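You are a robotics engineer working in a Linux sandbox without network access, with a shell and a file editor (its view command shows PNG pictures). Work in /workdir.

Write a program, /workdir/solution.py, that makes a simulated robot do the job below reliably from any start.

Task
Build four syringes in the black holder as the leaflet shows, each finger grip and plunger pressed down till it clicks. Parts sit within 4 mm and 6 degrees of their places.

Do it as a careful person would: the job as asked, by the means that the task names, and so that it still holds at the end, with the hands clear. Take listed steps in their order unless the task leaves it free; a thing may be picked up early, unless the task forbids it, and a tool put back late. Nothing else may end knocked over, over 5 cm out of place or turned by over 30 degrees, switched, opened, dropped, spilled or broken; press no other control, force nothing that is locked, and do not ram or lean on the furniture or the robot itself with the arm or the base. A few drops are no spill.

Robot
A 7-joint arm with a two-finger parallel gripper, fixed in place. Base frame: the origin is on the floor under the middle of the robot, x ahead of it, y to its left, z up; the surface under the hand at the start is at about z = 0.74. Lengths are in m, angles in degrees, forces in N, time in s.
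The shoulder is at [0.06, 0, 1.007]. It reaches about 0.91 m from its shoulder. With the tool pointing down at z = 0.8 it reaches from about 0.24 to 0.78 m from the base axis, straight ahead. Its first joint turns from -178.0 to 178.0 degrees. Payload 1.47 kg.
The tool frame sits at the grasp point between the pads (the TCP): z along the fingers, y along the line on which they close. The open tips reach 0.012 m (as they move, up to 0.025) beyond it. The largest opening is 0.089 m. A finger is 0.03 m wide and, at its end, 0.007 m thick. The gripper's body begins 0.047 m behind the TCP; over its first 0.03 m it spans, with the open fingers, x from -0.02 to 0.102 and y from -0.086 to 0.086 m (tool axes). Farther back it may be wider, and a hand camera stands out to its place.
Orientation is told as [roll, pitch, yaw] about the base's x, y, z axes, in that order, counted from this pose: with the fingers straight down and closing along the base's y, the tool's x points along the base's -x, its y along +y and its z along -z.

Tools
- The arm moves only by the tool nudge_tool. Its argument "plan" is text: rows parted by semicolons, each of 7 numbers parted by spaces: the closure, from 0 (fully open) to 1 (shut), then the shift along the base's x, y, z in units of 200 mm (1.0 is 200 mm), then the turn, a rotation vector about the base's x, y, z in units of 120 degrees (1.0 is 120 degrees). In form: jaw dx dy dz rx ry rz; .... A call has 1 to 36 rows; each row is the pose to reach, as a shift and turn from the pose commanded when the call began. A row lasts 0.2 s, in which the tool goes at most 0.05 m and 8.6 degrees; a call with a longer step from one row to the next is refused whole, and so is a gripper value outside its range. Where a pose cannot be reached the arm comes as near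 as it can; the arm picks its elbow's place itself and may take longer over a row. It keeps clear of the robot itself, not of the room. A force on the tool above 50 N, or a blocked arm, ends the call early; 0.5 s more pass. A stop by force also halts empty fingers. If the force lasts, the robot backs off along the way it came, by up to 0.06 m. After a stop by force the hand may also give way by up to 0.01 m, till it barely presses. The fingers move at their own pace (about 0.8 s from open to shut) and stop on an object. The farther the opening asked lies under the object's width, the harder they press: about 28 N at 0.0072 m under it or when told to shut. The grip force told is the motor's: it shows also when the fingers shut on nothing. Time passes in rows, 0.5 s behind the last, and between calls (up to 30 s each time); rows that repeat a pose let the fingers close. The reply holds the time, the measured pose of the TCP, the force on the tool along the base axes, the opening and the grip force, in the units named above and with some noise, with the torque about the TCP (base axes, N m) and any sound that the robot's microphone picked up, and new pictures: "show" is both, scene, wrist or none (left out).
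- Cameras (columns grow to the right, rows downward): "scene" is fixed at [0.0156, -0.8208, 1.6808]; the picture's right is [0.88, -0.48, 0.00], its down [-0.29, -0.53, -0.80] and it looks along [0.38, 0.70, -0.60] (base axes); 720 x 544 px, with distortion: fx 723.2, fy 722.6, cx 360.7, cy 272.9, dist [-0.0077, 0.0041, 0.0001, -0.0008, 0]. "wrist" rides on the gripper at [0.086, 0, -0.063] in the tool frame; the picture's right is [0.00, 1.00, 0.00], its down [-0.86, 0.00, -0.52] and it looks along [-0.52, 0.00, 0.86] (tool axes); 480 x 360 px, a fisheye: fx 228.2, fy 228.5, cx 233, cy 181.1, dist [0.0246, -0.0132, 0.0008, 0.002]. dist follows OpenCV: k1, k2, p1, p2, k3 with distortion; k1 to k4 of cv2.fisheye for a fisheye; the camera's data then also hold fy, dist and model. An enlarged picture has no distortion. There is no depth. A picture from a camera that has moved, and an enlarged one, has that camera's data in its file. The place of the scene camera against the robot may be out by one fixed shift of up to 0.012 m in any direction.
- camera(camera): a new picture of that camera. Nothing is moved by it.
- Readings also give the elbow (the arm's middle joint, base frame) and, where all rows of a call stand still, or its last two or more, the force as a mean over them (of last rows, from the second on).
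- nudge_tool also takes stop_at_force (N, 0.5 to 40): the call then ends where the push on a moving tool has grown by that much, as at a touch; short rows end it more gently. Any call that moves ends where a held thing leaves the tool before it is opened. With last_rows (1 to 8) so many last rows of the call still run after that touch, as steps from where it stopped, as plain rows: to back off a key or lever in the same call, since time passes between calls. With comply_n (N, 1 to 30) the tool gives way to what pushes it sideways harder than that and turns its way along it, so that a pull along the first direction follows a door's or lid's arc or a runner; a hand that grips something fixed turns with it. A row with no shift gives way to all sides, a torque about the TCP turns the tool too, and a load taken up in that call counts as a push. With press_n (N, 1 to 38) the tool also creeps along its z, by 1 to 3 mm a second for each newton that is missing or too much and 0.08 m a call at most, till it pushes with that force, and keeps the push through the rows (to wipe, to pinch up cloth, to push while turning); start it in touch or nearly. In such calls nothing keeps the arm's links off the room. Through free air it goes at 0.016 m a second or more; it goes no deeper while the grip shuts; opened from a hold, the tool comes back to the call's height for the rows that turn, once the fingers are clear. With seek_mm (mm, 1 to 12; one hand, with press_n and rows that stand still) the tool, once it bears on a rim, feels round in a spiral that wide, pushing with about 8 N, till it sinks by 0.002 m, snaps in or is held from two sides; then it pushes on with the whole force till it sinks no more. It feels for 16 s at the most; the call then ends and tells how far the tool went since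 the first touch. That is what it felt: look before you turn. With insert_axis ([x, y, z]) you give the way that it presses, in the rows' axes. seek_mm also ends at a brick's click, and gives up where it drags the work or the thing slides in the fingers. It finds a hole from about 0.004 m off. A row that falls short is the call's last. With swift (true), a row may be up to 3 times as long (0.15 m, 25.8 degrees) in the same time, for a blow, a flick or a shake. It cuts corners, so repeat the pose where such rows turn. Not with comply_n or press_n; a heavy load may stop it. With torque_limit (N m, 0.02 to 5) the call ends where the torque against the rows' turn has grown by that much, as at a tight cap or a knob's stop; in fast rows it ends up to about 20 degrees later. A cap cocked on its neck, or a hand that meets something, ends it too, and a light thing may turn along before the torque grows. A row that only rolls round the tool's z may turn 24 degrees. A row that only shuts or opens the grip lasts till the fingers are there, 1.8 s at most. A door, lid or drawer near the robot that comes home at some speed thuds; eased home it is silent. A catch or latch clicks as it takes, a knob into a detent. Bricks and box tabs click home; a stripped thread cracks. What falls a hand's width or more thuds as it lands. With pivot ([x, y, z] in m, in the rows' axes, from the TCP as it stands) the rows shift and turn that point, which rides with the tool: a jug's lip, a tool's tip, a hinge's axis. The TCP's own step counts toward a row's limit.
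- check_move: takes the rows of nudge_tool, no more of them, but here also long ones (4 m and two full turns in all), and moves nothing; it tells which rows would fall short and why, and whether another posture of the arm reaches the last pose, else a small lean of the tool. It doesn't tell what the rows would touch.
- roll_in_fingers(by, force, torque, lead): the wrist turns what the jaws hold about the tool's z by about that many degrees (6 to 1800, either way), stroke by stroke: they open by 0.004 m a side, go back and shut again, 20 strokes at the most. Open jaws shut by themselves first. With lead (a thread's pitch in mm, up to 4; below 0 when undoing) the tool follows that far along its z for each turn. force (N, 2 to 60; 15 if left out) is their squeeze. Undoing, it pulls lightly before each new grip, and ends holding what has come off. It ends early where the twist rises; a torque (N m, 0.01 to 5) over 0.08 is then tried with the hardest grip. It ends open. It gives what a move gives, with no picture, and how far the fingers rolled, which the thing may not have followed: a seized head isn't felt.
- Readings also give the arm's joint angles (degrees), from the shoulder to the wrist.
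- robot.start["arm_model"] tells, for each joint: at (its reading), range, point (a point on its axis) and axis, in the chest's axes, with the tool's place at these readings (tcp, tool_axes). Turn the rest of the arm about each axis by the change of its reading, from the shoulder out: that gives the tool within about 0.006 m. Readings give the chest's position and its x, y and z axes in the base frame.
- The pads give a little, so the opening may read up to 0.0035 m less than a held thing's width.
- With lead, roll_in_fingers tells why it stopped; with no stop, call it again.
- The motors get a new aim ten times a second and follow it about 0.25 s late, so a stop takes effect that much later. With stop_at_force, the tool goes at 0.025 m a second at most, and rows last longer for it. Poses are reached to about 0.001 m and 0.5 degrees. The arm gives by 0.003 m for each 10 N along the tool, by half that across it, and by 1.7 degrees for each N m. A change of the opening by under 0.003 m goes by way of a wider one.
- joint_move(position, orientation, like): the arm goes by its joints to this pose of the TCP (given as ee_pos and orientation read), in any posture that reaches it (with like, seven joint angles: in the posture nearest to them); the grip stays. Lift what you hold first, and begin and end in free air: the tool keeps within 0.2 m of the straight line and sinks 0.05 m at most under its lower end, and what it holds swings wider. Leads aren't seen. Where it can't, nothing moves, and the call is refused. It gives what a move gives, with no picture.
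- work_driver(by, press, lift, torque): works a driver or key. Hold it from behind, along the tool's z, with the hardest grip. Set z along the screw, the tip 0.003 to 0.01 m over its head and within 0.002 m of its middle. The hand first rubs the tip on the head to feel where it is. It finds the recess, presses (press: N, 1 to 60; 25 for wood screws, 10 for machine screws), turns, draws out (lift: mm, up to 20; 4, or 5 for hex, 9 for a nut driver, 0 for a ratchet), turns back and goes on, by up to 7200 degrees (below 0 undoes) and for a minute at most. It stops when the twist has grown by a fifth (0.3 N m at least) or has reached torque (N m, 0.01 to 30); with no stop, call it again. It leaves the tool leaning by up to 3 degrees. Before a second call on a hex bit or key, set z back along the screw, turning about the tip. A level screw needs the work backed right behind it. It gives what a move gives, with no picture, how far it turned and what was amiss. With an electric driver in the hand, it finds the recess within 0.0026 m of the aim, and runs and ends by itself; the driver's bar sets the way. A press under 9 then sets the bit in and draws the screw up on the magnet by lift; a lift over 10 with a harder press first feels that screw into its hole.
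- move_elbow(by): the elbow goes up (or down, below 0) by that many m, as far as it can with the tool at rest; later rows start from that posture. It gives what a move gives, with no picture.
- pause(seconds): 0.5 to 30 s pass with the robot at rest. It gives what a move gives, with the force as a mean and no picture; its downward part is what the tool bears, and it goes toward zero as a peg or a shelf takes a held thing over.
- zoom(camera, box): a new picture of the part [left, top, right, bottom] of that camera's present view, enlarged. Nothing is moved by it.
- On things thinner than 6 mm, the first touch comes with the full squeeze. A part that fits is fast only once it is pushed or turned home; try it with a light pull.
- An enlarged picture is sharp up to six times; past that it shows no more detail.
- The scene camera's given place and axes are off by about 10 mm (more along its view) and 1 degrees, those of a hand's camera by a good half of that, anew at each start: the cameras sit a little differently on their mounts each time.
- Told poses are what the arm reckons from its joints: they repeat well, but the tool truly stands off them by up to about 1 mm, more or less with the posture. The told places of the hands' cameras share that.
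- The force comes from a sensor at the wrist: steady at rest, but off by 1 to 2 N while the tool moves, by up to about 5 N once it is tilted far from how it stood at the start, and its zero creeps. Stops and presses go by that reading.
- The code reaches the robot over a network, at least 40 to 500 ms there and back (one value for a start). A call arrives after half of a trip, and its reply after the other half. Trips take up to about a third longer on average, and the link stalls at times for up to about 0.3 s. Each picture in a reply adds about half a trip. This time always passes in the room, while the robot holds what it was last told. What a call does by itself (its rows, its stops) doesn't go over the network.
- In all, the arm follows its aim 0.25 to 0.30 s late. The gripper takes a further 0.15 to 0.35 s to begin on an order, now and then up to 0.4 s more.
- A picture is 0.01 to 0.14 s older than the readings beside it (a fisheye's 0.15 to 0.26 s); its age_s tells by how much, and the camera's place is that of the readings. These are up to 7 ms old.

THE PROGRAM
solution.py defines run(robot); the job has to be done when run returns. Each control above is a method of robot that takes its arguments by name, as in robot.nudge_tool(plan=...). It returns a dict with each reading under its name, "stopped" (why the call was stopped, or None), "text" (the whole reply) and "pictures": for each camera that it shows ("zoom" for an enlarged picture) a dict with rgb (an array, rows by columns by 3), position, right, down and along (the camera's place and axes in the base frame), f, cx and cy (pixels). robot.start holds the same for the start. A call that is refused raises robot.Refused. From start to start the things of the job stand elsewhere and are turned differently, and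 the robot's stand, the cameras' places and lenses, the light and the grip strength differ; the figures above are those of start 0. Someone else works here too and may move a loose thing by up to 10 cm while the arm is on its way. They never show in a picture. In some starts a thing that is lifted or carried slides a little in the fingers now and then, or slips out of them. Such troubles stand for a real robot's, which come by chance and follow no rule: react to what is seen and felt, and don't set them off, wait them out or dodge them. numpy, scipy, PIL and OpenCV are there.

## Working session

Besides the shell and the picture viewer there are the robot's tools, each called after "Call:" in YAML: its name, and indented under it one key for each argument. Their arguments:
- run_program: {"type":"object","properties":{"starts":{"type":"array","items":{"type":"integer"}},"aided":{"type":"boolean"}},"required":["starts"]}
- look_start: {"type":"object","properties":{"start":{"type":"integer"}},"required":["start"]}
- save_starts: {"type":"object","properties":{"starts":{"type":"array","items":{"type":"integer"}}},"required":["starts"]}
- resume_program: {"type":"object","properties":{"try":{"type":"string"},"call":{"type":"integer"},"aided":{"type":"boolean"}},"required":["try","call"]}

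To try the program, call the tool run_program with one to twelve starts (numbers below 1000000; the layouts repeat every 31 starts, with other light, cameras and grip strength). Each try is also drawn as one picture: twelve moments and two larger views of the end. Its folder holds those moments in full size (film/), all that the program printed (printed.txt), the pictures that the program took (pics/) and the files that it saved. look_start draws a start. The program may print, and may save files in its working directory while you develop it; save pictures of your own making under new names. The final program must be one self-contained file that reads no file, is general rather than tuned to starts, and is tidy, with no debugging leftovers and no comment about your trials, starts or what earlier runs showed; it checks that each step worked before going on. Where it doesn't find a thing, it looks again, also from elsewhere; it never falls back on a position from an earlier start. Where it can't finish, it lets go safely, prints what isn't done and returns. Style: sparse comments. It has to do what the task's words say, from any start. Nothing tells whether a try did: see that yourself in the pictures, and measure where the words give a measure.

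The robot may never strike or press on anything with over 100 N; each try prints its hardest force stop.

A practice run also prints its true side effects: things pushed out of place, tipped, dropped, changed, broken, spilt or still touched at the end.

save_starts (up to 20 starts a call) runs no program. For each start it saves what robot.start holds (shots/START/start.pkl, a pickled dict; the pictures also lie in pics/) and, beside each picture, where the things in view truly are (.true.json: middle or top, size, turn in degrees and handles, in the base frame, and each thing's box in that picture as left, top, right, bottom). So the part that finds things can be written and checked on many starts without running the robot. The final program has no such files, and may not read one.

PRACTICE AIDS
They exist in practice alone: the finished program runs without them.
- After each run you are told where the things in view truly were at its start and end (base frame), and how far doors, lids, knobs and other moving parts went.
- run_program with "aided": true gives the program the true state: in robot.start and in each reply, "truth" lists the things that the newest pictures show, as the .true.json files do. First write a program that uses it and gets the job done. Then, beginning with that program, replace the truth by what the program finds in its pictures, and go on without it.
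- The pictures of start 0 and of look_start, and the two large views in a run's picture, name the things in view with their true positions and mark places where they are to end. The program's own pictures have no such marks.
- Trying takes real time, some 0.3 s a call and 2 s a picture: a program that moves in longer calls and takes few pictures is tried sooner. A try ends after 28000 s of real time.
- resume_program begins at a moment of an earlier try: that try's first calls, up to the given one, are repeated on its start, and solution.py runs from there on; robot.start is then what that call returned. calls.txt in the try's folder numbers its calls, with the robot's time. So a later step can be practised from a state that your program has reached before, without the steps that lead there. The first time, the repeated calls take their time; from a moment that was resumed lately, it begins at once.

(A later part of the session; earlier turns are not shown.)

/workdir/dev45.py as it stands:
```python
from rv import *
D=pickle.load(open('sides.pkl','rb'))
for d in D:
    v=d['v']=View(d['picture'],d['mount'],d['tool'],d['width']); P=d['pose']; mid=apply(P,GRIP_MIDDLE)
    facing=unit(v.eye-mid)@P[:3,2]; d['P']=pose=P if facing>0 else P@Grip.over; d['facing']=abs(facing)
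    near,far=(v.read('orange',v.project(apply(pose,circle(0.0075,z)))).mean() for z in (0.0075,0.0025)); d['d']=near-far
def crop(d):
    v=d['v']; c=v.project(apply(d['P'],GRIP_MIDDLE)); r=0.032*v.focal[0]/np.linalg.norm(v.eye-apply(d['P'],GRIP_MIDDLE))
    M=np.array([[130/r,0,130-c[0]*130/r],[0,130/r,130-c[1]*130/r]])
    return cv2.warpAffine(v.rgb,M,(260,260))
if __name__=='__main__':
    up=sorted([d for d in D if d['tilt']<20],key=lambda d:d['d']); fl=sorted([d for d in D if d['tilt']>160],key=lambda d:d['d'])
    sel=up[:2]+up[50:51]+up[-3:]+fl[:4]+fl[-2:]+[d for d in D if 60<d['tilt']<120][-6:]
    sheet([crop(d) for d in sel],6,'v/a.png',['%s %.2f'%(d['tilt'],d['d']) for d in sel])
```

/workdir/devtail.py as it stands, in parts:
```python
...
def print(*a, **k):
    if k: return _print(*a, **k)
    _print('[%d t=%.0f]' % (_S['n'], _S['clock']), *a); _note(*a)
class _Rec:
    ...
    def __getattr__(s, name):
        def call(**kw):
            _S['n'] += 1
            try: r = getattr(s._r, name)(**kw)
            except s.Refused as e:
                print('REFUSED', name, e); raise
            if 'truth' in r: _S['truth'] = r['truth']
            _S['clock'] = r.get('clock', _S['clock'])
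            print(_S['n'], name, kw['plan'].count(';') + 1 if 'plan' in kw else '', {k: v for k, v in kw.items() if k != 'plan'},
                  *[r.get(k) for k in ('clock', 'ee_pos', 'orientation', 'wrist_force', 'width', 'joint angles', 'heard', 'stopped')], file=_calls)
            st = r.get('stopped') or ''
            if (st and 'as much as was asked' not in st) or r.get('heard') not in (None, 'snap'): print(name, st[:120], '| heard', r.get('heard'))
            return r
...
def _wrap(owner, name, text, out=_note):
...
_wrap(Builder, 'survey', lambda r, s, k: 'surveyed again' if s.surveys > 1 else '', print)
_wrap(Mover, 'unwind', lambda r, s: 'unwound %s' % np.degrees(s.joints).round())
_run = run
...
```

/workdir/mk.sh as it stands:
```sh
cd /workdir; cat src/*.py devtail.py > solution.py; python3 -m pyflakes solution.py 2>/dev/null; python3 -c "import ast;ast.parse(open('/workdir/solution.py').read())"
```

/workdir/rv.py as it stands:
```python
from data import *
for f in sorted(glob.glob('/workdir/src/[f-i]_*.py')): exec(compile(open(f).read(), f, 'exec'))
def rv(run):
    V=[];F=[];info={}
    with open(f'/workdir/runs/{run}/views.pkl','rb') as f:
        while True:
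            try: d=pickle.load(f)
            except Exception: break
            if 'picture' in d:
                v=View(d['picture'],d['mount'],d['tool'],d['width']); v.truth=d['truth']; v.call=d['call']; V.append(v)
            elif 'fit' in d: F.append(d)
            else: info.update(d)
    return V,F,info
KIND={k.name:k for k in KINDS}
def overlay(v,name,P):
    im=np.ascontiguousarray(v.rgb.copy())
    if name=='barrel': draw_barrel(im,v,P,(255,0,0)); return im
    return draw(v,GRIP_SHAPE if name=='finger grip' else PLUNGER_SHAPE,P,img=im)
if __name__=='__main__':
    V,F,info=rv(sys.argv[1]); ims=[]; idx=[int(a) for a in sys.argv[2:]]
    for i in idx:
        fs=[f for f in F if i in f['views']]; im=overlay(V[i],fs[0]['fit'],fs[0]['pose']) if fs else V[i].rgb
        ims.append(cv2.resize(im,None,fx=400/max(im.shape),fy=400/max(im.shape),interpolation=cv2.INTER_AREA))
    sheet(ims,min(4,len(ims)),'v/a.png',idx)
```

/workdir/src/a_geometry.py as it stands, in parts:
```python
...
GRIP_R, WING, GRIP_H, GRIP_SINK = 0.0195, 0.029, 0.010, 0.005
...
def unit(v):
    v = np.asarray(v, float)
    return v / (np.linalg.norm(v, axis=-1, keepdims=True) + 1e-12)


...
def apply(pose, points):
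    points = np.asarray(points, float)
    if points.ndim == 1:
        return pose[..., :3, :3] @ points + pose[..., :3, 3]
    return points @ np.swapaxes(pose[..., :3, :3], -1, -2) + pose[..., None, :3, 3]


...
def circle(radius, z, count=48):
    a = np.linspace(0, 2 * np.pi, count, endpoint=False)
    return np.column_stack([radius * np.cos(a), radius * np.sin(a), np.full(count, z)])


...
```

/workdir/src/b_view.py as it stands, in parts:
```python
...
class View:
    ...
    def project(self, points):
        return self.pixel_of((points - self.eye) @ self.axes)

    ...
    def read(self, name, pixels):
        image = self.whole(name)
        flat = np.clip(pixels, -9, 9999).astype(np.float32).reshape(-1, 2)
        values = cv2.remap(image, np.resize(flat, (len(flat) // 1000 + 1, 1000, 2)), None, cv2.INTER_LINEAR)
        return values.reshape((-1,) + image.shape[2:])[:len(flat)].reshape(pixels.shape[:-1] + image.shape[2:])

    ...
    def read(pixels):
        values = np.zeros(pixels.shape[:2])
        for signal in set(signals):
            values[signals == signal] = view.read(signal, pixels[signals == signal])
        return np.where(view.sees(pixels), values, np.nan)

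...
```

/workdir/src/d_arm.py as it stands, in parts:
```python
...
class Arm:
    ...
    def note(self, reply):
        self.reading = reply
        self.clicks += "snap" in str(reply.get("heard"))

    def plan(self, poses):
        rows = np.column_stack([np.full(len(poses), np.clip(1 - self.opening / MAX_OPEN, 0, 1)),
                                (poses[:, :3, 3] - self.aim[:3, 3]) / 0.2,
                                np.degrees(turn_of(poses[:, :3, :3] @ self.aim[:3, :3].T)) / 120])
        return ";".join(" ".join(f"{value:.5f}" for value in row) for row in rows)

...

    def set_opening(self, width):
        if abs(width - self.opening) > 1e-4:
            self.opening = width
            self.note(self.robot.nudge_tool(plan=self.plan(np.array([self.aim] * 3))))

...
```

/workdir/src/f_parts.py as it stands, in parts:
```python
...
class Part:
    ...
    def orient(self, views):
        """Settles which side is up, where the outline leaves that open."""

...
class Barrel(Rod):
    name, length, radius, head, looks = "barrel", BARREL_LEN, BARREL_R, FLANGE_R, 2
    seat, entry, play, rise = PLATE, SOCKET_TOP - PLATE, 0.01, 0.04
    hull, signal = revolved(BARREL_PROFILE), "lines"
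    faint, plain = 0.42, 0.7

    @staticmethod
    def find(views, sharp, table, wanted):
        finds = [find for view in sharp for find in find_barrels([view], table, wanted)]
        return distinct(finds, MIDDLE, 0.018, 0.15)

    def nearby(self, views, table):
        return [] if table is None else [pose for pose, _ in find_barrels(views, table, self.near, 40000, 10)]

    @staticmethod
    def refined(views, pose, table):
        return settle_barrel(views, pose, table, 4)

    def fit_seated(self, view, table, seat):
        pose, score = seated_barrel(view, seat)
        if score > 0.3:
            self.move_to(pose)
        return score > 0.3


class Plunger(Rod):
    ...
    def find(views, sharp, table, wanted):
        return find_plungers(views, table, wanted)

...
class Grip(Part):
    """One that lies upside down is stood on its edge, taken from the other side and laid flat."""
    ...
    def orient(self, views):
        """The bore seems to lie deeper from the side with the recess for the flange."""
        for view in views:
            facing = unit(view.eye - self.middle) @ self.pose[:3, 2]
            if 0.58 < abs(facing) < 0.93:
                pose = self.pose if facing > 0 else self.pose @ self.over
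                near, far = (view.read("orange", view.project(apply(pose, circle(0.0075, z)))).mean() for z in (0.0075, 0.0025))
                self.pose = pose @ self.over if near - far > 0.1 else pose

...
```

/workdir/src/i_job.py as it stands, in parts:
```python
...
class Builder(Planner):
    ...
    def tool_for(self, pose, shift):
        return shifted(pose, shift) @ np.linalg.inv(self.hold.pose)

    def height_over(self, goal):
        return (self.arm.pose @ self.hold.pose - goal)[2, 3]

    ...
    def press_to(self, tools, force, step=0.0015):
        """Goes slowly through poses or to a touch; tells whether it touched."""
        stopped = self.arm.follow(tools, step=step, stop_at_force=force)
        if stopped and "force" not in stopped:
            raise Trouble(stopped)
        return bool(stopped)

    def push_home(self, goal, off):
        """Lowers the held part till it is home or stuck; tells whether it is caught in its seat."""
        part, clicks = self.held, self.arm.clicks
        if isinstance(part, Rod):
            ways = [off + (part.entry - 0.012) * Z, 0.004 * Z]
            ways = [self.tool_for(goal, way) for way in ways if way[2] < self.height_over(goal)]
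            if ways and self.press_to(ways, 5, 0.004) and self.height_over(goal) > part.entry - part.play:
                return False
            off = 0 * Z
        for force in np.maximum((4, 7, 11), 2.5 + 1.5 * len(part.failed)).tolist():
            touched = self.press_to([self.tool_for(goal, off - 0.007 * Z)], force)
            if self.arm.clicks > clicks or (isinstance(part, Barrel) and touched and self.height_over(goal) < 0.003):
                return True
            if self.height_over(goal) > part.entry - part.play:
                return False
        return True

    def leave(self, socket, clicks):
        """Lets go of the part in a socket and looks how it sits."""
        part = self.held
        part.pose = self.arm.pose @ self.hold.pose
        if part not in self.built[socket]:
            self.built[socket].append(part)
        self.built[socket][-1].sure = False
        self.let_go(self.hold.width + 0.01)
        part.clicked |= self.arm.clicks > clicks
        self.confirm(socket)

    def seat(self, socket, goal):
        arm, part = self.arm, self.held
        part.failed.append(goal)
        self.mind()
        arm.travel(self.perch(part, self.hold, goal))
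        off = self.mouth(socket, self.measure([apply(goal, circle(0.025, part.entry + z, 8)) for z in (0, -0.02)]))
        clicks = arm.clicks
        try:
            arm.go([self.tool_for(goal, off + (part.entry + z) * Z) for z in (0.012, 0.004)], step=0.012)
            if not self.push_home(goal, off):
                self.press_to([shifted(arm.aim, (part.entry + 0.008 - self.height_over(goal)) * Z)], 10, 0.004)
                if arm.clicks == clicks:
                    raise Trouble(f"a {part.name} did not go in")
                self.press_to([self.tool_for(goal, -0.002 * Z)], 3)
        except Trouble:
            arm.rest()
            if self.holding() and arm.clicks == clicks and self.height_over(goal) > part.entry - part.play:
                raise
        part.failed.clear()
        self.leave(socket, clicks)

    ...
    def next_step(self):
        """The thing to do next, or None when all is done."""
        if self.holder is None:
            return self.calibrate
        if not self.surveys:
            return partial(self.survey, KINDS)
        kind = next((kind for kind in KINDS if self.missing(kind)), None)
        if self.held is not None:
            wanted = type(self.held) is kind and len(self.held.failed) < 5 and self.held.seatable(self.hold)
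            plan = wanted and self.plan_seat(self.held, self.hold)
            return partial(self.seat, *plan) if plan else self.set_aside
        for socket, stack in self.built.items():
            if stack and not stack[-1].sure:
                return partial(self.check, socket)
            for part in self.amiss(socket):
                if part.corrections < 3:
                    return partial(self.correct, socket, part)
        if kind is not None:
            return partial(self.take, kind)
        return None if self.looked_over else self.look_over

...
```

View /workdir/v/a.png

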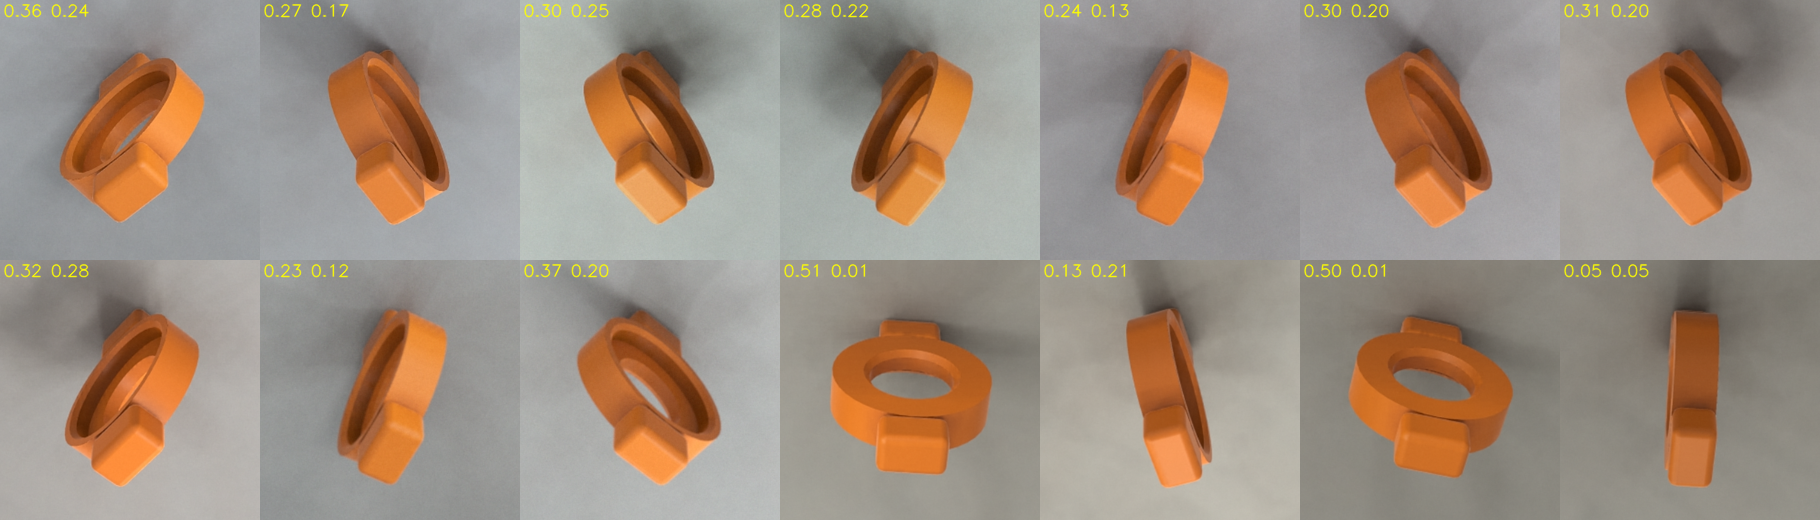

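```bash
cd /workdir; python3 - <<'E'
p='src/f_parts.py'; s=open(p).read()
a=s.index('        """The bore seems to lie deeper'); b=s.index('    @staticmethod\n    def find(views, sharp, table, wanted):\n        return find_grips')
new='''        """The top is plain; the underside shows the edge of the recess for the flange."""
        view = max(views, key=lambda view: abs(unit(view.eye - self.middle) @ self.pose[:3, 2]))
        facing = unit(view.eye - self.middle) @ self.pose[:3, 2]
        if abs(facing) > 0.2:
            pose = self.pose if facing > 0 else self.pose @ self.over
            face = np.array([apply(pose, circle(radius, GRIP_H)) for radius in np.linspace(0.0135, 0.018, 8)])
            recessed = np.median(np.ptp(view.read("pale", view.project(face)), axis=0)) > 0.2
            self.pose = pose @ self.over if recessed else pose

'''
open(p,'w').write(s[:a]+new+s[b:])
E
cat > dev47.py <<'E'
from dev45 import *
bad=0
for d in D:
    g=Grip(d['pose']); g.orient([d['v']])
    if d['tilt']<20 and g.pose[2,2]<.9 or d['tilt']>160 and g.pose[2,2]>-.9: bad+=1
print(len(D),bad)
E
python3 dev47.py
for s in 76 107 104; do echo == $s; grep '^## ' runs/015_start$s/calls.log | awk '/PICKED finger/{on=1} /PICKED (plunger|barrel)/{on=0} on' | grep -E 'PICKED|in hand|mouth|pushed|CONFIRM' | cut -c4-110; done | head -120
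```

```text
137 0
== 76
[105 t=199] PICKED finger grip swing -0.0 roll 0.0 at [ 0.   0.  25.6] w 39/51 width 0.0387 q [-14.  56.  -
[110 t=210]   in hand swing 0.2 roll 0.6 at [ 0.1  0.2 26.6] w 39/51
[228 t=437] PICKED finger grip swing -0.0 roll 0.0 at [ 0.   0.  25.6] w 39/59 width 0.0387 q [ -25.   50. 
[232 t=446]   in hand swing 0.7 roll 0.1 at [-2.1 -0.5 26.4] w 39/59
[232 t=446]   mouth [-0.2  2.5  0. ]
[234 t=451]   pushed False height 2.7 clicks 0
[240 t=457]   in hand swing 0.6 roll -0.0 at [-1.9 -0.3 26.5] w 39/59
[240 t=457]   mouth [1.8 1.4 0. ]
[242 t=462]   pushed False height 4.4 clicks 0
[248 t=470]   in hand swing -0.2 roll 1.7 at [-2.1 -0.8 26.7] w 39/59
[248 t=470]   mouth [0.2 0.7 0. ]
[250 t=475]   pushed True height -0.7 clicks 1
[254 t=479] CONFIRM finger grip -0.095 sure True clicked True astray 0.4 mm 0.3 deg
[263 t=496] PICKED finger grip swing -28.0 roll 0.0 at [-10.3   0.   28.4] w 39/49 width 0.0387 q [ -5.  21
[267 t=505]   in hand swing -26.1 roll -1.0 at [-11.5  -1.   29.4] w 39/49
[267 t=505]   mouth [-0.2 -1.6  0. ]
[269 t=510]   pushed False height 2.5 clicks 1
[275 t=517]   in hand swing -28.4 roll -1.0 at [-12.2  -0.9  29.5] w 39/49
[275 t=517]   mouth [ 0.  -3.2  0. ]
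[277 t=522]   pushed True height -1.3 clicks 2
[281 t=527] CONFIRM finger grip 0.095 sure True clicked True astray 0.1 mm 0.4 deg
[292 t=549] PICKED finger grip swing -0.0 roll 0.0 at [ 0.   0.  25.6] w 39/59 width 0.0375 q [-19.  15. -3
[296 t=555]   in hand swing 0.7 roll -2.1 at [-0.5  0.1 26.1] w 39/59
[296 t=555]   mouth [ 0.  -0.5  0. ]
[298 t=560]   pushed True height -0.0 clicks 3
[302 t=565] CONFIRM finger grip -0.160 sure True clicked True astray 1.0 mm 0.4 deg
[312 t=584] PICKED finger grip swing -146.0 roll 0.0 at [ 8.2  0.  18.8] w 39/59 width 0.0387 q [  3.  34. 
[317 t=594]   in hand swing -145.8 roll -0.2 at [ 8.   0.5 18.9] w 39/59
[339 t=637] PICKED finger grip swing -60.0 roll 0.0 at [-12.3   0.   22.5] w 39/59 width 0.0387 q [ 13.  19
[345 t=654]   in hand swing -59.9 roll -0.0 at [-11.2   0.2  23.3] w 39/59
[364 t=685] PICKED finger grip swing -0.0 roll 0.0 at [ 0.   0.  25.6] w 39/59 width 0.0387 q [ 19.  23. -1
[368 t=695]   in hand swing -1.5 roll -0.3 at [-2.4 -1.2 26.9] w 39/59
[368 t=695]   mouth [1.4 1.8 0. ]
[370 t=699]   pushed False height 3.9 clicks 3
[376 t=706]   in hand swing -3.6 roll -0.5 at [-2.9 -1.  27. ] w 39/59
[376 t=706]   mouth [0.9 1.4 0. ]
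[380 t=715]   pushed True height 0.0 clicks 3
[384 t=720] CONFIRM finger grip 0.160 sure True clicked False astray 0.3 mm 0.1 deg
[394 t=738] PICKED finger grip swing -0.0 roll 0.0 at [ 0.   0.  25.6] w 39/59 width 0.0387 q [  7.  49. -2
[396 t=740]   pushed True height -0.3 clicks 4
[400 t=745] CONFIRM finger grip 0.160 sure True clicked True astray 0.9 mm 0.1 deg
== 107
[101 t=189] PICKED finger grip swing -0.0 roll 0.0 at [ 0.   0.  25.6] w 39/51 width 0.0377 q [-32.  57.  2
[106 t=200]   in hand swing -0.1 roll 0.7 at [ 0.5  0.4 27.9] w 39/51
[220 t=405] PICKED finger grip swing -0.0 roll 0.0 at [ 0.   0.  25.6] w 39/59 width 0.0377 q [ -31.   49. 
[224 t=414]   in hand swing 0.5 roll 0.3 at [-1.1 -0.5 27.8] w 39/59
[224 t=414]   mouth [ 0.  -0.9  0. ]
[226 t=419]   pushed True height 0.2 clicks 1
[230 t=423] CONFIRM finger grip 0.095 sure True clicked True astray 0.3 mm 0.1 deg
[239 t=439] PICKED finger grip swing -28.0 roll 0.0 at [-10.3   0.   28.4] w 39/49 width 0.0388 q [ -4.  21
[243 t=449]   in hand swing -27.8 roll -0.4 at [-10.   -0.9  28.6] w 39/49
[243 t=449]   mouth [-0.5 -0.   0. ]
[245 t=454]   pushed True height 0.2 clicks 2
[249 t=458] CONFIRM finger grip -0.095 sure True clicked True astray 0.4 mm 0.1 deg
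[259 t=475] PICKED finger grip swing -0.0 roll 0.0 at [ 0.   0.  25.6] w 39/59 width 0.0388 q [-23.  13. -3
[263 t=484]   in hand swing -1.3 roll -1.0 at [-1.4  0.6 27. ] w 39/59
[263 t=484]   mouth [ 0.2 -0.2  0. ]
[265 t=488]   pushed False height 3.7 clicks 2
[271 t=495]   in hand swing -4.5 roll -1.4 at [-2.3  0.6 27.7] w 39/59
[271 t=495]   mouth [ 0.2 -0.2  0. ]
[273 t=500]   pushed False height 3.4 clicks 2
[279 t=508]   in hand swing -3.0 roll -1.0 at [-0.4  0.6 25.9] w 39/59
[279 t=508]   mouth [ 0.2 -0.7  0. ]
[281 t=513]   pushed True height -0.2 clicks 3
[285 t=518] CONFIRM finger grip 0.160 sure True clicked True astray 0.2 mm 0.3 deg
[295 t=536] PICKED finger grip swing -146.0 roll 0.0 at [ 8.2  0.  18.8] w 39/59 width 0.0388 q [  5.  37. 
[300 t=547]   in hand swing -145.8 roll 0.3 at [ 8.2  0.8 18.3] w 39/59
[322 t=589] PICKED finger grip swing -60.0 roll 0.0 at [-12.3   0.   22.5] w 39/59 width 0.0388 q [ 19.  21
[328 t=606]   in hand swing -59.4 roll 0.1 at [-12.2   0.3  22.7] w 39/59
[348 t=643] PICKED finger grip swing -0.0 roll 0.0 at [ 0.   0.  25.6] w 39/59 width 0.0388 q [ 13.  23. -1
[352 t=650]   in hand swing 0.8 roll -0.3 at [-0.6 -1.4 24.9] w 39/59
[352 t=650]   mouth [-0.   0.9  0. ]
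[354 t=654]   pushed True height 0.5 clicks 4
[358 t=659] CONFIRM finger grip -0.160 sure True clicked True astray 0.9 mm 0.2 deg
== 104
[310 t=531] PICKED finger grip swing -0.0 roll 0.0 at [ 0.   0.  25.6] w 39/59 width 0.0388 q [  15.   13. 
[314 t=538]   in hand swing -0.1 roll 0.5 at [-1.6 -0.7 25.7] w 39/59
[314 t=538]   mouth [0. 0. 0.]
[316 t=542]   pushed True height -0.2 clicks 1
[320 t=547] CONFIRM finger grip 0.160 sure True clicked True astray 0.5 mm 0.0 deg
[330 t=565] PICKED finger grip swing -0.0 roll 0.0 at [ 0.   0.  25.6] w 39/59 width 0.0376 q [ -9.  54. -1
[334 t=572]   in hand swing -0.6 roll -0.5 at [-1.6  1.5 27.1] w 39/59
[334 t=572]   mouth [ 0.3 -0.6  0. ]
[336 t=576]   pushed True height -0.6 clicks 2
[340 t=581] CONFIRM finger grip 0.095 sure True clicked True astray 0.1 mm 0.3 deg
[350 t=597] PICKED finger grip swing -0.0 roll 0.0 at [ 0.   0.  25.6] w 39/59 width 0.0388 q [ -2. -25. -2
[354 t=603]   in hand swing 1.1 roll -0.2 at [-0.3  1.3 25.4] w 39/59
[354 t=603]   mouth [ 0. -1.  0.]
[356 t=608]   pushed True height -0.0 clicks 3
[360 t=612] CONFIRM finger grip -0.160 sure True clicked True astray 0.2 mm 1.1 deg
[370 t=629] PICKED finger grip swing -146.0 roll 0.0 at [ 8.2  0.  18.8] w 39/59 width 0.0388 q [-13.  55. 
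[376 t=644]   in hand swing -146.0 roll -0.2 at [ 8.5 -0.5 17.7] w 39/59
[398 t=686] PICKED finger grip swing -60.0 roll 0.0 at [-12.3   0.   22.5] w 39/59 width 0.0388 q [-46.  26
[404 t=699]   in hand swing -60.0 roll -0.1 at [-13.8  -0.3  22.1] w 39/59
[424 t=736] PICKED finger grip swing -0.0 roll 0.0 at [ 0.   0.  25.6] w 39/59 width 0.0388 q [-45.  19.  -
[428 t=743]   in hand swing 0.3 roll -0.4 at [-1.9  1.3 25.8] w 39/59
[428 t=743]   mouth [ 0.3 -0.3  0. ]
[430 t=748]   pushed False height 3.0 clicks 3
[436 t=754]   in hand swing -1.0 roll -0.0 at [-1.7  1.4 25. ] w 39/59
[436 t=754]   mouth [0.3 0.  0. ]
[438 t=759]   pushed True height 0.2 clicks 4
[442 t=764] CONFIRM finger grip -0.095 sure True clicked True astray 0.0 mm 0.1 deg
```

```bash
cd /workdir; sed -n '233,236p' runs/015_start76/calls.txt | cut -c1-200; grep -E '^(233|234|235) ' runs/015_start76/calls.log | cut -c1-330; cat > solution.py <<'E'
def run(robot):
    s=robot.start; print(s['ee_pos'],s['wrist_force'])
    r=robot.nudge_tool(plan=';'.join(['1 0 0 0 0 0 0']*3),press_n=8,seek_mm=3,insert_axis=[0,0,-1])
    print(r['text'][:900]); print(r['clock']-s['clock'], [round(1000*(a-b),1) for a,b in zip(r['ee_pos'],s['ee_pos'])])
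E
```

```text
233 448.5 s nudge_tool
234 450.6 s nudge_tool
235 452.1 s nudge_tool
236 453.1 s pause
233 nudge_tool 7 {} 448.5 [0.7126, -0.1167, 0.8858] [-0.1, -0.8, -167.0] [-0.7, 0.0, -0.2] 0.0387 [1.5, 45.8, -19.1, 65.8, 14.0, 71.4, -29.8] None None
234 nudge_tool 12 {'stop_at_force': 4.0} 450.6 [0.713, -0.1174, 0.8797] [-0.1, -0.8, -167.0] [-0.7, 0.1, -0.4] 0.0387 [1.4, 46.1, -18.9, 66.1, 14.0, 70.7, -29.9] None stopped in row 8: the force on the tool changed by as much as was asked; the commanded pose now lies on the row's line, as far along as the tool got
235 nudge_tool 4 {'stop_at_force': 10} 452.1 [0.7129, -0.1169, 0.8908] [0.0, -0.8, -167.0] [-0.8, -0.2, -0.6] 0.0387 [1.3, 45.6, -19.0, 65.1, 13.8, 72.1, -29.7] None None
```

Call:
resume_program:
  try: "015_start76"
  call: 234
  aided: true

```text
start 76: the program ran to its end; ended at 453 s after 1 calls; force stops 0; side effects: syr grip is still touched; picture: runs/016_start76/film.png
truly, at the start (base frame, m): glass barrel middle [0.694, -0.012, 0.793], turned -161.0 degrees; glass barrel middle [0.821, -0.013, 0.793], turned 138.0 degrees; glass barrel middle [0.585, -0.031, 0.793], turned -145.0 degrees; glass barrel middle [0.616, -0.203, 0.759], turned 43.0 degrees; finger grip middle [0.643, -0.294, 0.745], turned -16.0 degrees; plunger middle [0.511, -0.497, 0.807], turned -112.0 degrees; finger grip middle [0.701, -0.22, 0.745], turned 1.0 degrees; plunger middle [0.493, -0.543, 0.807], turned -92.0 degrees; finger grip middle [0.27, -0.348, 0.745], turned -23.0 degrees; plunger middle [0.474, -0.59, 0.807], turned -72.0 degrees; finger grip middle [0.431, -0.315, 0.745], turned -83.0 degrees; plunger middle [0.455, -0.636, 0.807], turned -52.0 degrees; plunger stand middle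 [0.483, -0.566, 0.755], turned -22.0 degrees
truly, at the end (base frame, m): glass barrel middle [0.531, -0.3, 0.801], turned -40.0 degrees; glass barrel middle [0.712, -0.12, 0.802], turned 125.0 degrees; glass barrel middle [0.485, -0.346, 0.801], turned -139.0 degrees; glass barrel middle [0.665, -0.166, 0.802], turned -57.0 degrees; finger grip middle [0.713, -0.119, 0.855], turned -135.0 degrees; plunger middle [0.511, -0.497, 0.807], turned -112.0 degrees; finger grip middle [0.54, 0.105, 0.745], turned -60.0 degrees; plunger middle [0.493, -0.543, 0.807], turned -92.0 degrees; finger grip middle [0.27, -0.348, 0.745], turned -23.0 degrees; plunger middle [0.474, -0.59, 0.807], turned -72.0 degrees; finger grip middle [0.431, -0.315, 0.745], turned -83.0 degrees; plunger middle [0.455, -0.636, 0.807], turned -52.0 degrees; barrel stand middle [0.86, -0.07, 0.767], turned -45.0 degrees; leaflet middle [0.816, -0.377, 0.873], turned -142.0 degrees
[0.7131, -0.1172, 0.8796] [-0.7, 0.1, -0.4]
clock: 452.5
ee_pos: [0.7134, -0.1179, 0.8765]
orientation: [0.5, -0.9, -167.1]
wrist_force: [-0.9, 0.0, 0.1]
mean force: [-2.23, -0.63, 4.42]
torque: [-0.05, -0.08, 0.01]
width: 0.0387
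grasp_force: 27.5
joint angles: [1.6, 46.3, -19.1, 66.4, 13.6, 70.1, -29.6]
elbow: [0.3073, -0.01, 1.1742]
joints allow a turn about the tool's z of: [220.0, -160.0]
the tool went since the first touch: [0.0002, -0.0008, -0.0007]
chest position: [-0.0002, -0.0001, 1.0069]
chest axes: [[1.0, 0.0, 0.0], [0.0, 1.0, 0.0], [0.0, 0.0, 1.0]]
heard: snap
stopped in row 3: it sank and bears again, or is held from two sides; the commanded pose is now the measured one
1.8999999999999773 [0.3, -0.7, -3.1]
```

```bash
cd /workdir; cat > solution.py <<'E'
def run(robot):
    s=robot.start
    r=robot.nudge_tool(plan=';'.join(['1 0 0 0 0 0 0']*3),press_n=8,seek_mm=3,insert_axis=[0,0,-1])
    print(r.get('heard'),r['stopped'],r.get('mean force'),r['wrist_force'],r['clock']-s['clock'], [round(1000*(a-b),1) for a,b in zip(r['ee_pos'],s['ee_pos'])])
E
```

```text
(no output)
```

Call:
resume_program:
  try: "015_start76"
  call: 242

```text
start 76: the program ran to its end; ended at 473 s after 1 calls; force stops 0; side effects: syr grip is still touched; picture: runs/017_start76/film.png
truly, at the start (base frame, m): glass barrel middle [0.694, -0.012, 0.793], turned -161.0 degrees; glass barrel middle [0.821, -0.013, 0.793], turned 138.0 degrees; glass barrel middle [0.585, -0.031, 0.793], turned -145.0 degrees; glass barrel middle [0.616, -0.203, 0.759], turned 43.0 degrees; finger grip middle [0.643, -0.294, 0.745], turned -16.0 degrees; plunger middle [0.511, -0.497, 0.807], turned -112.0 degrees; finger grip middle [0.701, -0.22, 0.745], turned 1.0 degrees; plunger middle [0.493, -0.543, 0.807], turned -92.0 degrees; finger grip middle [0.27, -0.348, 0.745], turned -23.0 degrees; plunger middle [0.474, -0.59, 0.807], turned -72.0 degrees; finger grip middle [0.431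, -0.315, 0.745], turned -83.0 degrees; plunger middle [0.455, -0.636, 0.807], turned -52.0 degrees; plunger stand middle [0.483, -0.566, 0.755], turned -22.0 degrees
truly, at the end (base frame, m): glass barrel middle [0.531, -0.3, 0.801], turned -40.0 degrees; glass barrel middle [0.712, -0.12, 0.801], turned 135.0 degrees; glass barrel middle [0.485, -0.346, 0.801], turned -139.0 degrees; glass barrel middle [0.665, -0.166, 0.802], turned -57.0 degrees; finger grip middle [0.714, -0.12, 0.855], turned -135.0 degrees; plunger middle [0.511, -0.497, 0.807], turned -112.0 degrees; finger grip middle [0.54, 0.105, 0.745], turned -60.0 degrees; plunger middle [0.493, -0.543, 0.807], turned -92.0 degrees; finger grip middle [0.27, -0.348, 0.745], turned -23.0 degrees; plunger middle [0.474, -0.59, 0.807], turned -72.0 degrees; finger grip middle [0.431, -0.315, 0.745], turned -83.0 degrees; plunger middle [0.455, -0.636, 0.807], turned -52.0 degrees; barrel stand middle [0.86, -0.07, 0.767], turned -45.0 degrees; leaflet middle [0.816, -0.377, 0.873], turned -142.0 degrees
snap stopped in row 3: it sank and bears again, or is held from two sides; the commanded pose is now the measured one [-2.33, 0.42, 7.08] [-0.1, 1.6, -0.7] 10.899999999999977 [-1.3, -2.2, -5.1]
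```

Call:
resume_program:
  try: "015_start76"
  call: 269

```text
start 76: the program ran to its end; ended at 512 s after 1 calls; force stops 0; side effects: syr grip is still touched; picture: runs/018_start76/film.png
truly, at the start (base frame, m): glass barrel middle [0.694, -0.012, 0.793], turned -161.0 degrees; glass barrel middle [0.821, -0.013, 0.793], turned 138.0 degrees; glass barrel middle [0.585, -0.031, 0.793], turned -145.0 degrees; glass barrel middle [0.616, -0.203, 0.759], turned 43.0 degrees; finger grip middle [0.643, -0.294, 0.745], turned -16.0 degrees; plunger middle [0.511, -0.497, 0.807], turned -112.0 degrees; finger grip middle [0.701, -0.22, 0.745], turned 1.0 degrees; plunger middle [0.493, -0.543, 0.807], turned -92.0 degrees; finger grip middle [0.27, -0.348, 0.745], turned -23.0 degrees; plunger middle [0.474, -0.59, 0.807], turned -72.0 degrees; finger grip middle [0.431, -0.315, 0.745], turned -83.0 degrees; plunger middle [0.455, -0.636, 0.807], turned -52.0 degrees; plunger stand middle [0.483, -0.566, 0.755], turned -22.0 degrees
truly, at the end (base frame, m): glass barrel middle [0.712, -0.12, 0.802], turned 125.0 degrees; glass barrel middle [0.666, -0.166, 0.802], turned -56.0 degrees; plunger middle [0.511, -0.497, 0.807], turned -112.0 degrees; finger grip middle [0.54, 0.105, 0.745], turned -60.0 degrees; plunger middle [0.493, -0.543, 0.807], turned -92.0 degrees; plunger middle [0.474, -0.59, 0.807], turned -72.0 degrees; finger grip middle [0.667, -0.166, 0.855], turned 45.0 degrees; plunger middle [0.455, -0.636, 0.807], turned -52.0 degrees; barrel stand middle [0.86, -0.07, 0.767], turned -45.0 degrees; leaflet middle [0.816, -0.377, 0.873], turned -142.0 degrees
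snap stopped in row 3: it sank and bears again, or is held from two sides; the commanded pose is now the measured one [-2.22, 0.65, 4.62] [-1.1, -0.1, 0.3] 1.8999999999999773 [0.2, 0.5, -3.4]
```

Call:
resume_program:
  try: "015_start107"
  call: 265

```text
start 107: the program ran to its end; ended at 494 s after 1 calls; force stops 0; side effects: syr grip is still touched; picture: runs/019_start107/film.png
truly, at the start (base frame, m): glass barrel middle [0.694, -0.012, 0.793], turned -161.0 degrees; glass barrel middle [0.821, -0.013, 0.793], turned 138.0 degrees; glass barrel middle [0.585, -0.031, 0.793], turned -145.0 degrees; glass barrel middle [0.616, -0.203, 0.759], turned 43.0 degrees; finger grip middle [0.643, -0.294, 0.745], turned -16.0 degrees; plunger middle [0.511, -0.497, 0.807], turned -112.0 degrees; finger grip middle [0.701, -0.22, 0.745], turned 1.0 degrees; plunger middle [0.493, -0.543, 0.807], turned -92.0 degrees; finger grip middle [0.27, -0.348, 0.745], turned -23.0 degrees; plunger middle [0.474, -0.59, 0.807], turned -72.0 degrees; finger grip middle [0.431, -0.315, 0.745], turned -83.0 degrees; plunger middle [0.455, -0.636, 0.807], turned -52.0 degrees
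truly, at the end (base frame, m): glass barrel middle [0.531, -0.301, 0.802], turned 111.0 degrees; glass barrel middle [0.712, -0.12, 0.801], turned 94.0 degrees; glass barrel middle [0.485, -0.347, 0.802], turned -160.0 degrees; glass barrel middle [0.666, -0.166, 0.801], turned -49.0 degrees; finger grip middle [0.666, -0.166, 0.855], turned -135.0 degrees; plunger middle [0.511, -0.497, 0.807], turned -112.0 degrees; finger grip middle [0.563, 0.128, 0.745], turned -61.0 degrees; plunger middle [0.493, -0.543, 0.807], turned -92.0 degrees; finger grip middle [0.485, -0.348, 0.855], turned -135.0 degrees; plunger middle [0.474, -0.59, 0.807], turned -72.0 degrees; finger grip middle [0.531, -0.3, 0.855], turned 45.0 degrees; plunger middle [0.455, -0.636, 0.807], turned -52.0 degrees; plunger stand middle [0.483, -0.566, 0.755], turned -22.0 degrees; leaflet middle [0.816, -0.377, 0.873], turned -142.0 degrees; plunger case middle [0.588, -0.739, 0.782], turned -133.0 degrees
snap stopped in row 3: it sank and bears again, or is held from two sides; the commanded pose is now the measured one [-0.76, 0.89, 6.89] [-0.2, 0.1, 0.0] 6.100000000000023 [-0.2, 0.3, -5.0]
```

Call:
resume_program:
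  try: "015_start98"
  call: 366

```text
start 98: the program ran to its end; ended at 734 s after 1 calls; force stops 0; side effects: syr grip is still touched; picture: runs/020_start98/film.png
truly, at the start (base frame, m): glass barrel middle [0.464, 0.133, 0.793], turned 19.0 degrees; glass barrel middle [0.553, 0.36, 0.793], turned -17.0 degrees; glass barrel middle [0.469, 0.281, 0.753], turned 140.0 degrees; glass barrel middle [0.552, 0.512, 0.793], turned -152.0 degrees; finger grip middle [0.508, 0.346, 0.745], turned -20.0 degrees; plunger middle [0.651, -0.197, 0.807], turned -86.0 degrees; finger grip middle [0.386, 0.255, 0.745], turned 104.0 degrees; plunger middle [0.655, -0.247, 0.807], turned -66.0 degrees; finger grip middle [0.656, 0.137, 0.745], turned 168.0 degrees; plunger middle [0.658, -0.297, 0.807], turned -46.0 degrees; finger grip middle [0.424, -0.188, 0.745], turned -40.0 degrees; plunger middle [0.662, -0.347, 0.807], turned -26.0 degrees; barrel stand middle [0.605, 0.358, 0.767], turned 4.0 degrees
truly, at the end (base frame, m): glass barrel middle [0.538, -0.037, 0.802], turned -41.0 degrees; glass barrel middle [0.538, -0.102, 0.802], turned -151.0 degrees; glass barrel middle [0.538, 0.218, 0.801], turned -149.0 degrees; glass barrel middle [0.538, 0.152, 0.801], turned -129.0 degrees; finger grip middle [0.538, -0.102, 0.855], turned 90.0 degrees; plunger middle [0.651, -0.197, 0.807], turned -86.0 degrees; finger grip middle [0.538, -0.037, 0.855], turned -90.0 degrees; plunger middle [0.655, -0.247, 0.807], turned -66.0 degrees; finger grip middle [0.54, 0.152, 0.86], turned 90.0 degrees; plunger middle [0.658, -0.297, 0.807], turned -46.0 degrees; finger grip middle [0.538, 0.218, 0.855], turned 90.0 degrees; plunger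 middle [0.662, -0.347, 0.807], turned -26.0 degrees; barrel stand middle [0.605, 0.358, 0.767], turned 4.0 degrees; leaflet middle [0.828, 0.086, 0.873], turned -86.0 degrees
None None [-0.55, 0.17, 7.79] [0.9, 1.9, 6.4] 17.399999999999977 [2.1, -2.6, -0.8]
```

```bash
cd /workdir; python3 - <<'E'
p='src/d_arm.py'; s=open(p).read()
old="    def set_opening(self, width):"
new='''    def seek(self):
        """Presses down lightly and feels round till what is held sinks in."""
        rows = self.plan(np.array([self.aim] * 3))
        self.note(self.robot.nudge_tool(plan=rows, press_n=8, seek_mm=3, insert_axis=[0, 0, -1]))
        self.aim = self.pose

    def set_opening(self, width):'''
open(p,'w').write(s.replace(old,new))
p='src/i_job.py'; s=open(p).read()
a=s.index('    def push_home'); b=s.index('    def leave(')
new='''    def caught(self, goal, part):
        return self.height_over(goal) < part.entry - part.play

    def push_home(self, goal, off):
        """Lowers the held part till it is home or stuck; tells whether it is caught in its seat."""
        part, clicks = self.held, self.arm.clicks
        if isinstance(part, Rod):
            ways = [off + (part.entry - 0.012) * Z, 0.004 * Z]
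            ways = [self.tool_for(goal, way) for way in ways if way[2] < self.height_over(goal)]
            if ways and self.press_to(ways, 5, 0.004) and not self.caught(goal, part):
                return False
            off = 0 * Z
        for force in (4, 7, 11):
            touched = self.press_to([self.tool_for(goal, off - 0.007 * Z)], force)
            if self.arm.clicks > clicks or (isinstance(part, Barrel) and touched and self.height_over(goal) < 0.003):
                return True
            if not self.caught(goal, part):
                if isinstance(part, Grip):
                    self.arm.seek()
                break
        return self.arm.clicks > clicks or self.caught(goal, part)

'''
s=s[:a]+new+s[b:]
s=s.replace("arm.clicks == clicks and self.height_over(goal) > part.entry - part.play:","arm.clicks == clicks and not self.caught(goal, part):")
s=s.replace("len(self.held.failed) < 5","len(self.held.failed) < 4")
s=s.replace("def caught(self, goal, part):\n        return self.height_over(goal) < part.entry - part.play","def caught(self, goal):\n        return self.height_over(goal) < self.held.entry - self.held.play").replace("self.caught(goal, part)","self.caught(goal)")
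open(p,'w').write(s)
p='devtail.py'; s=open(p).read()
s=s.replace("if (st and 'as much as was asked' not in st)","if (st and 'as much as was asked' not in st and 'it sank' not in st)")
s=s.replace("_wrap(Mover, 'unwind'","_wrap(Arm, 'seek', lambda r, s: 'seek %s' % s.reading.get('heard'), print)\n_wrap(Mover, 'unwind'")
open(p,'w').write(s)
E
sh mk.sh
```

```text
(no output)
```

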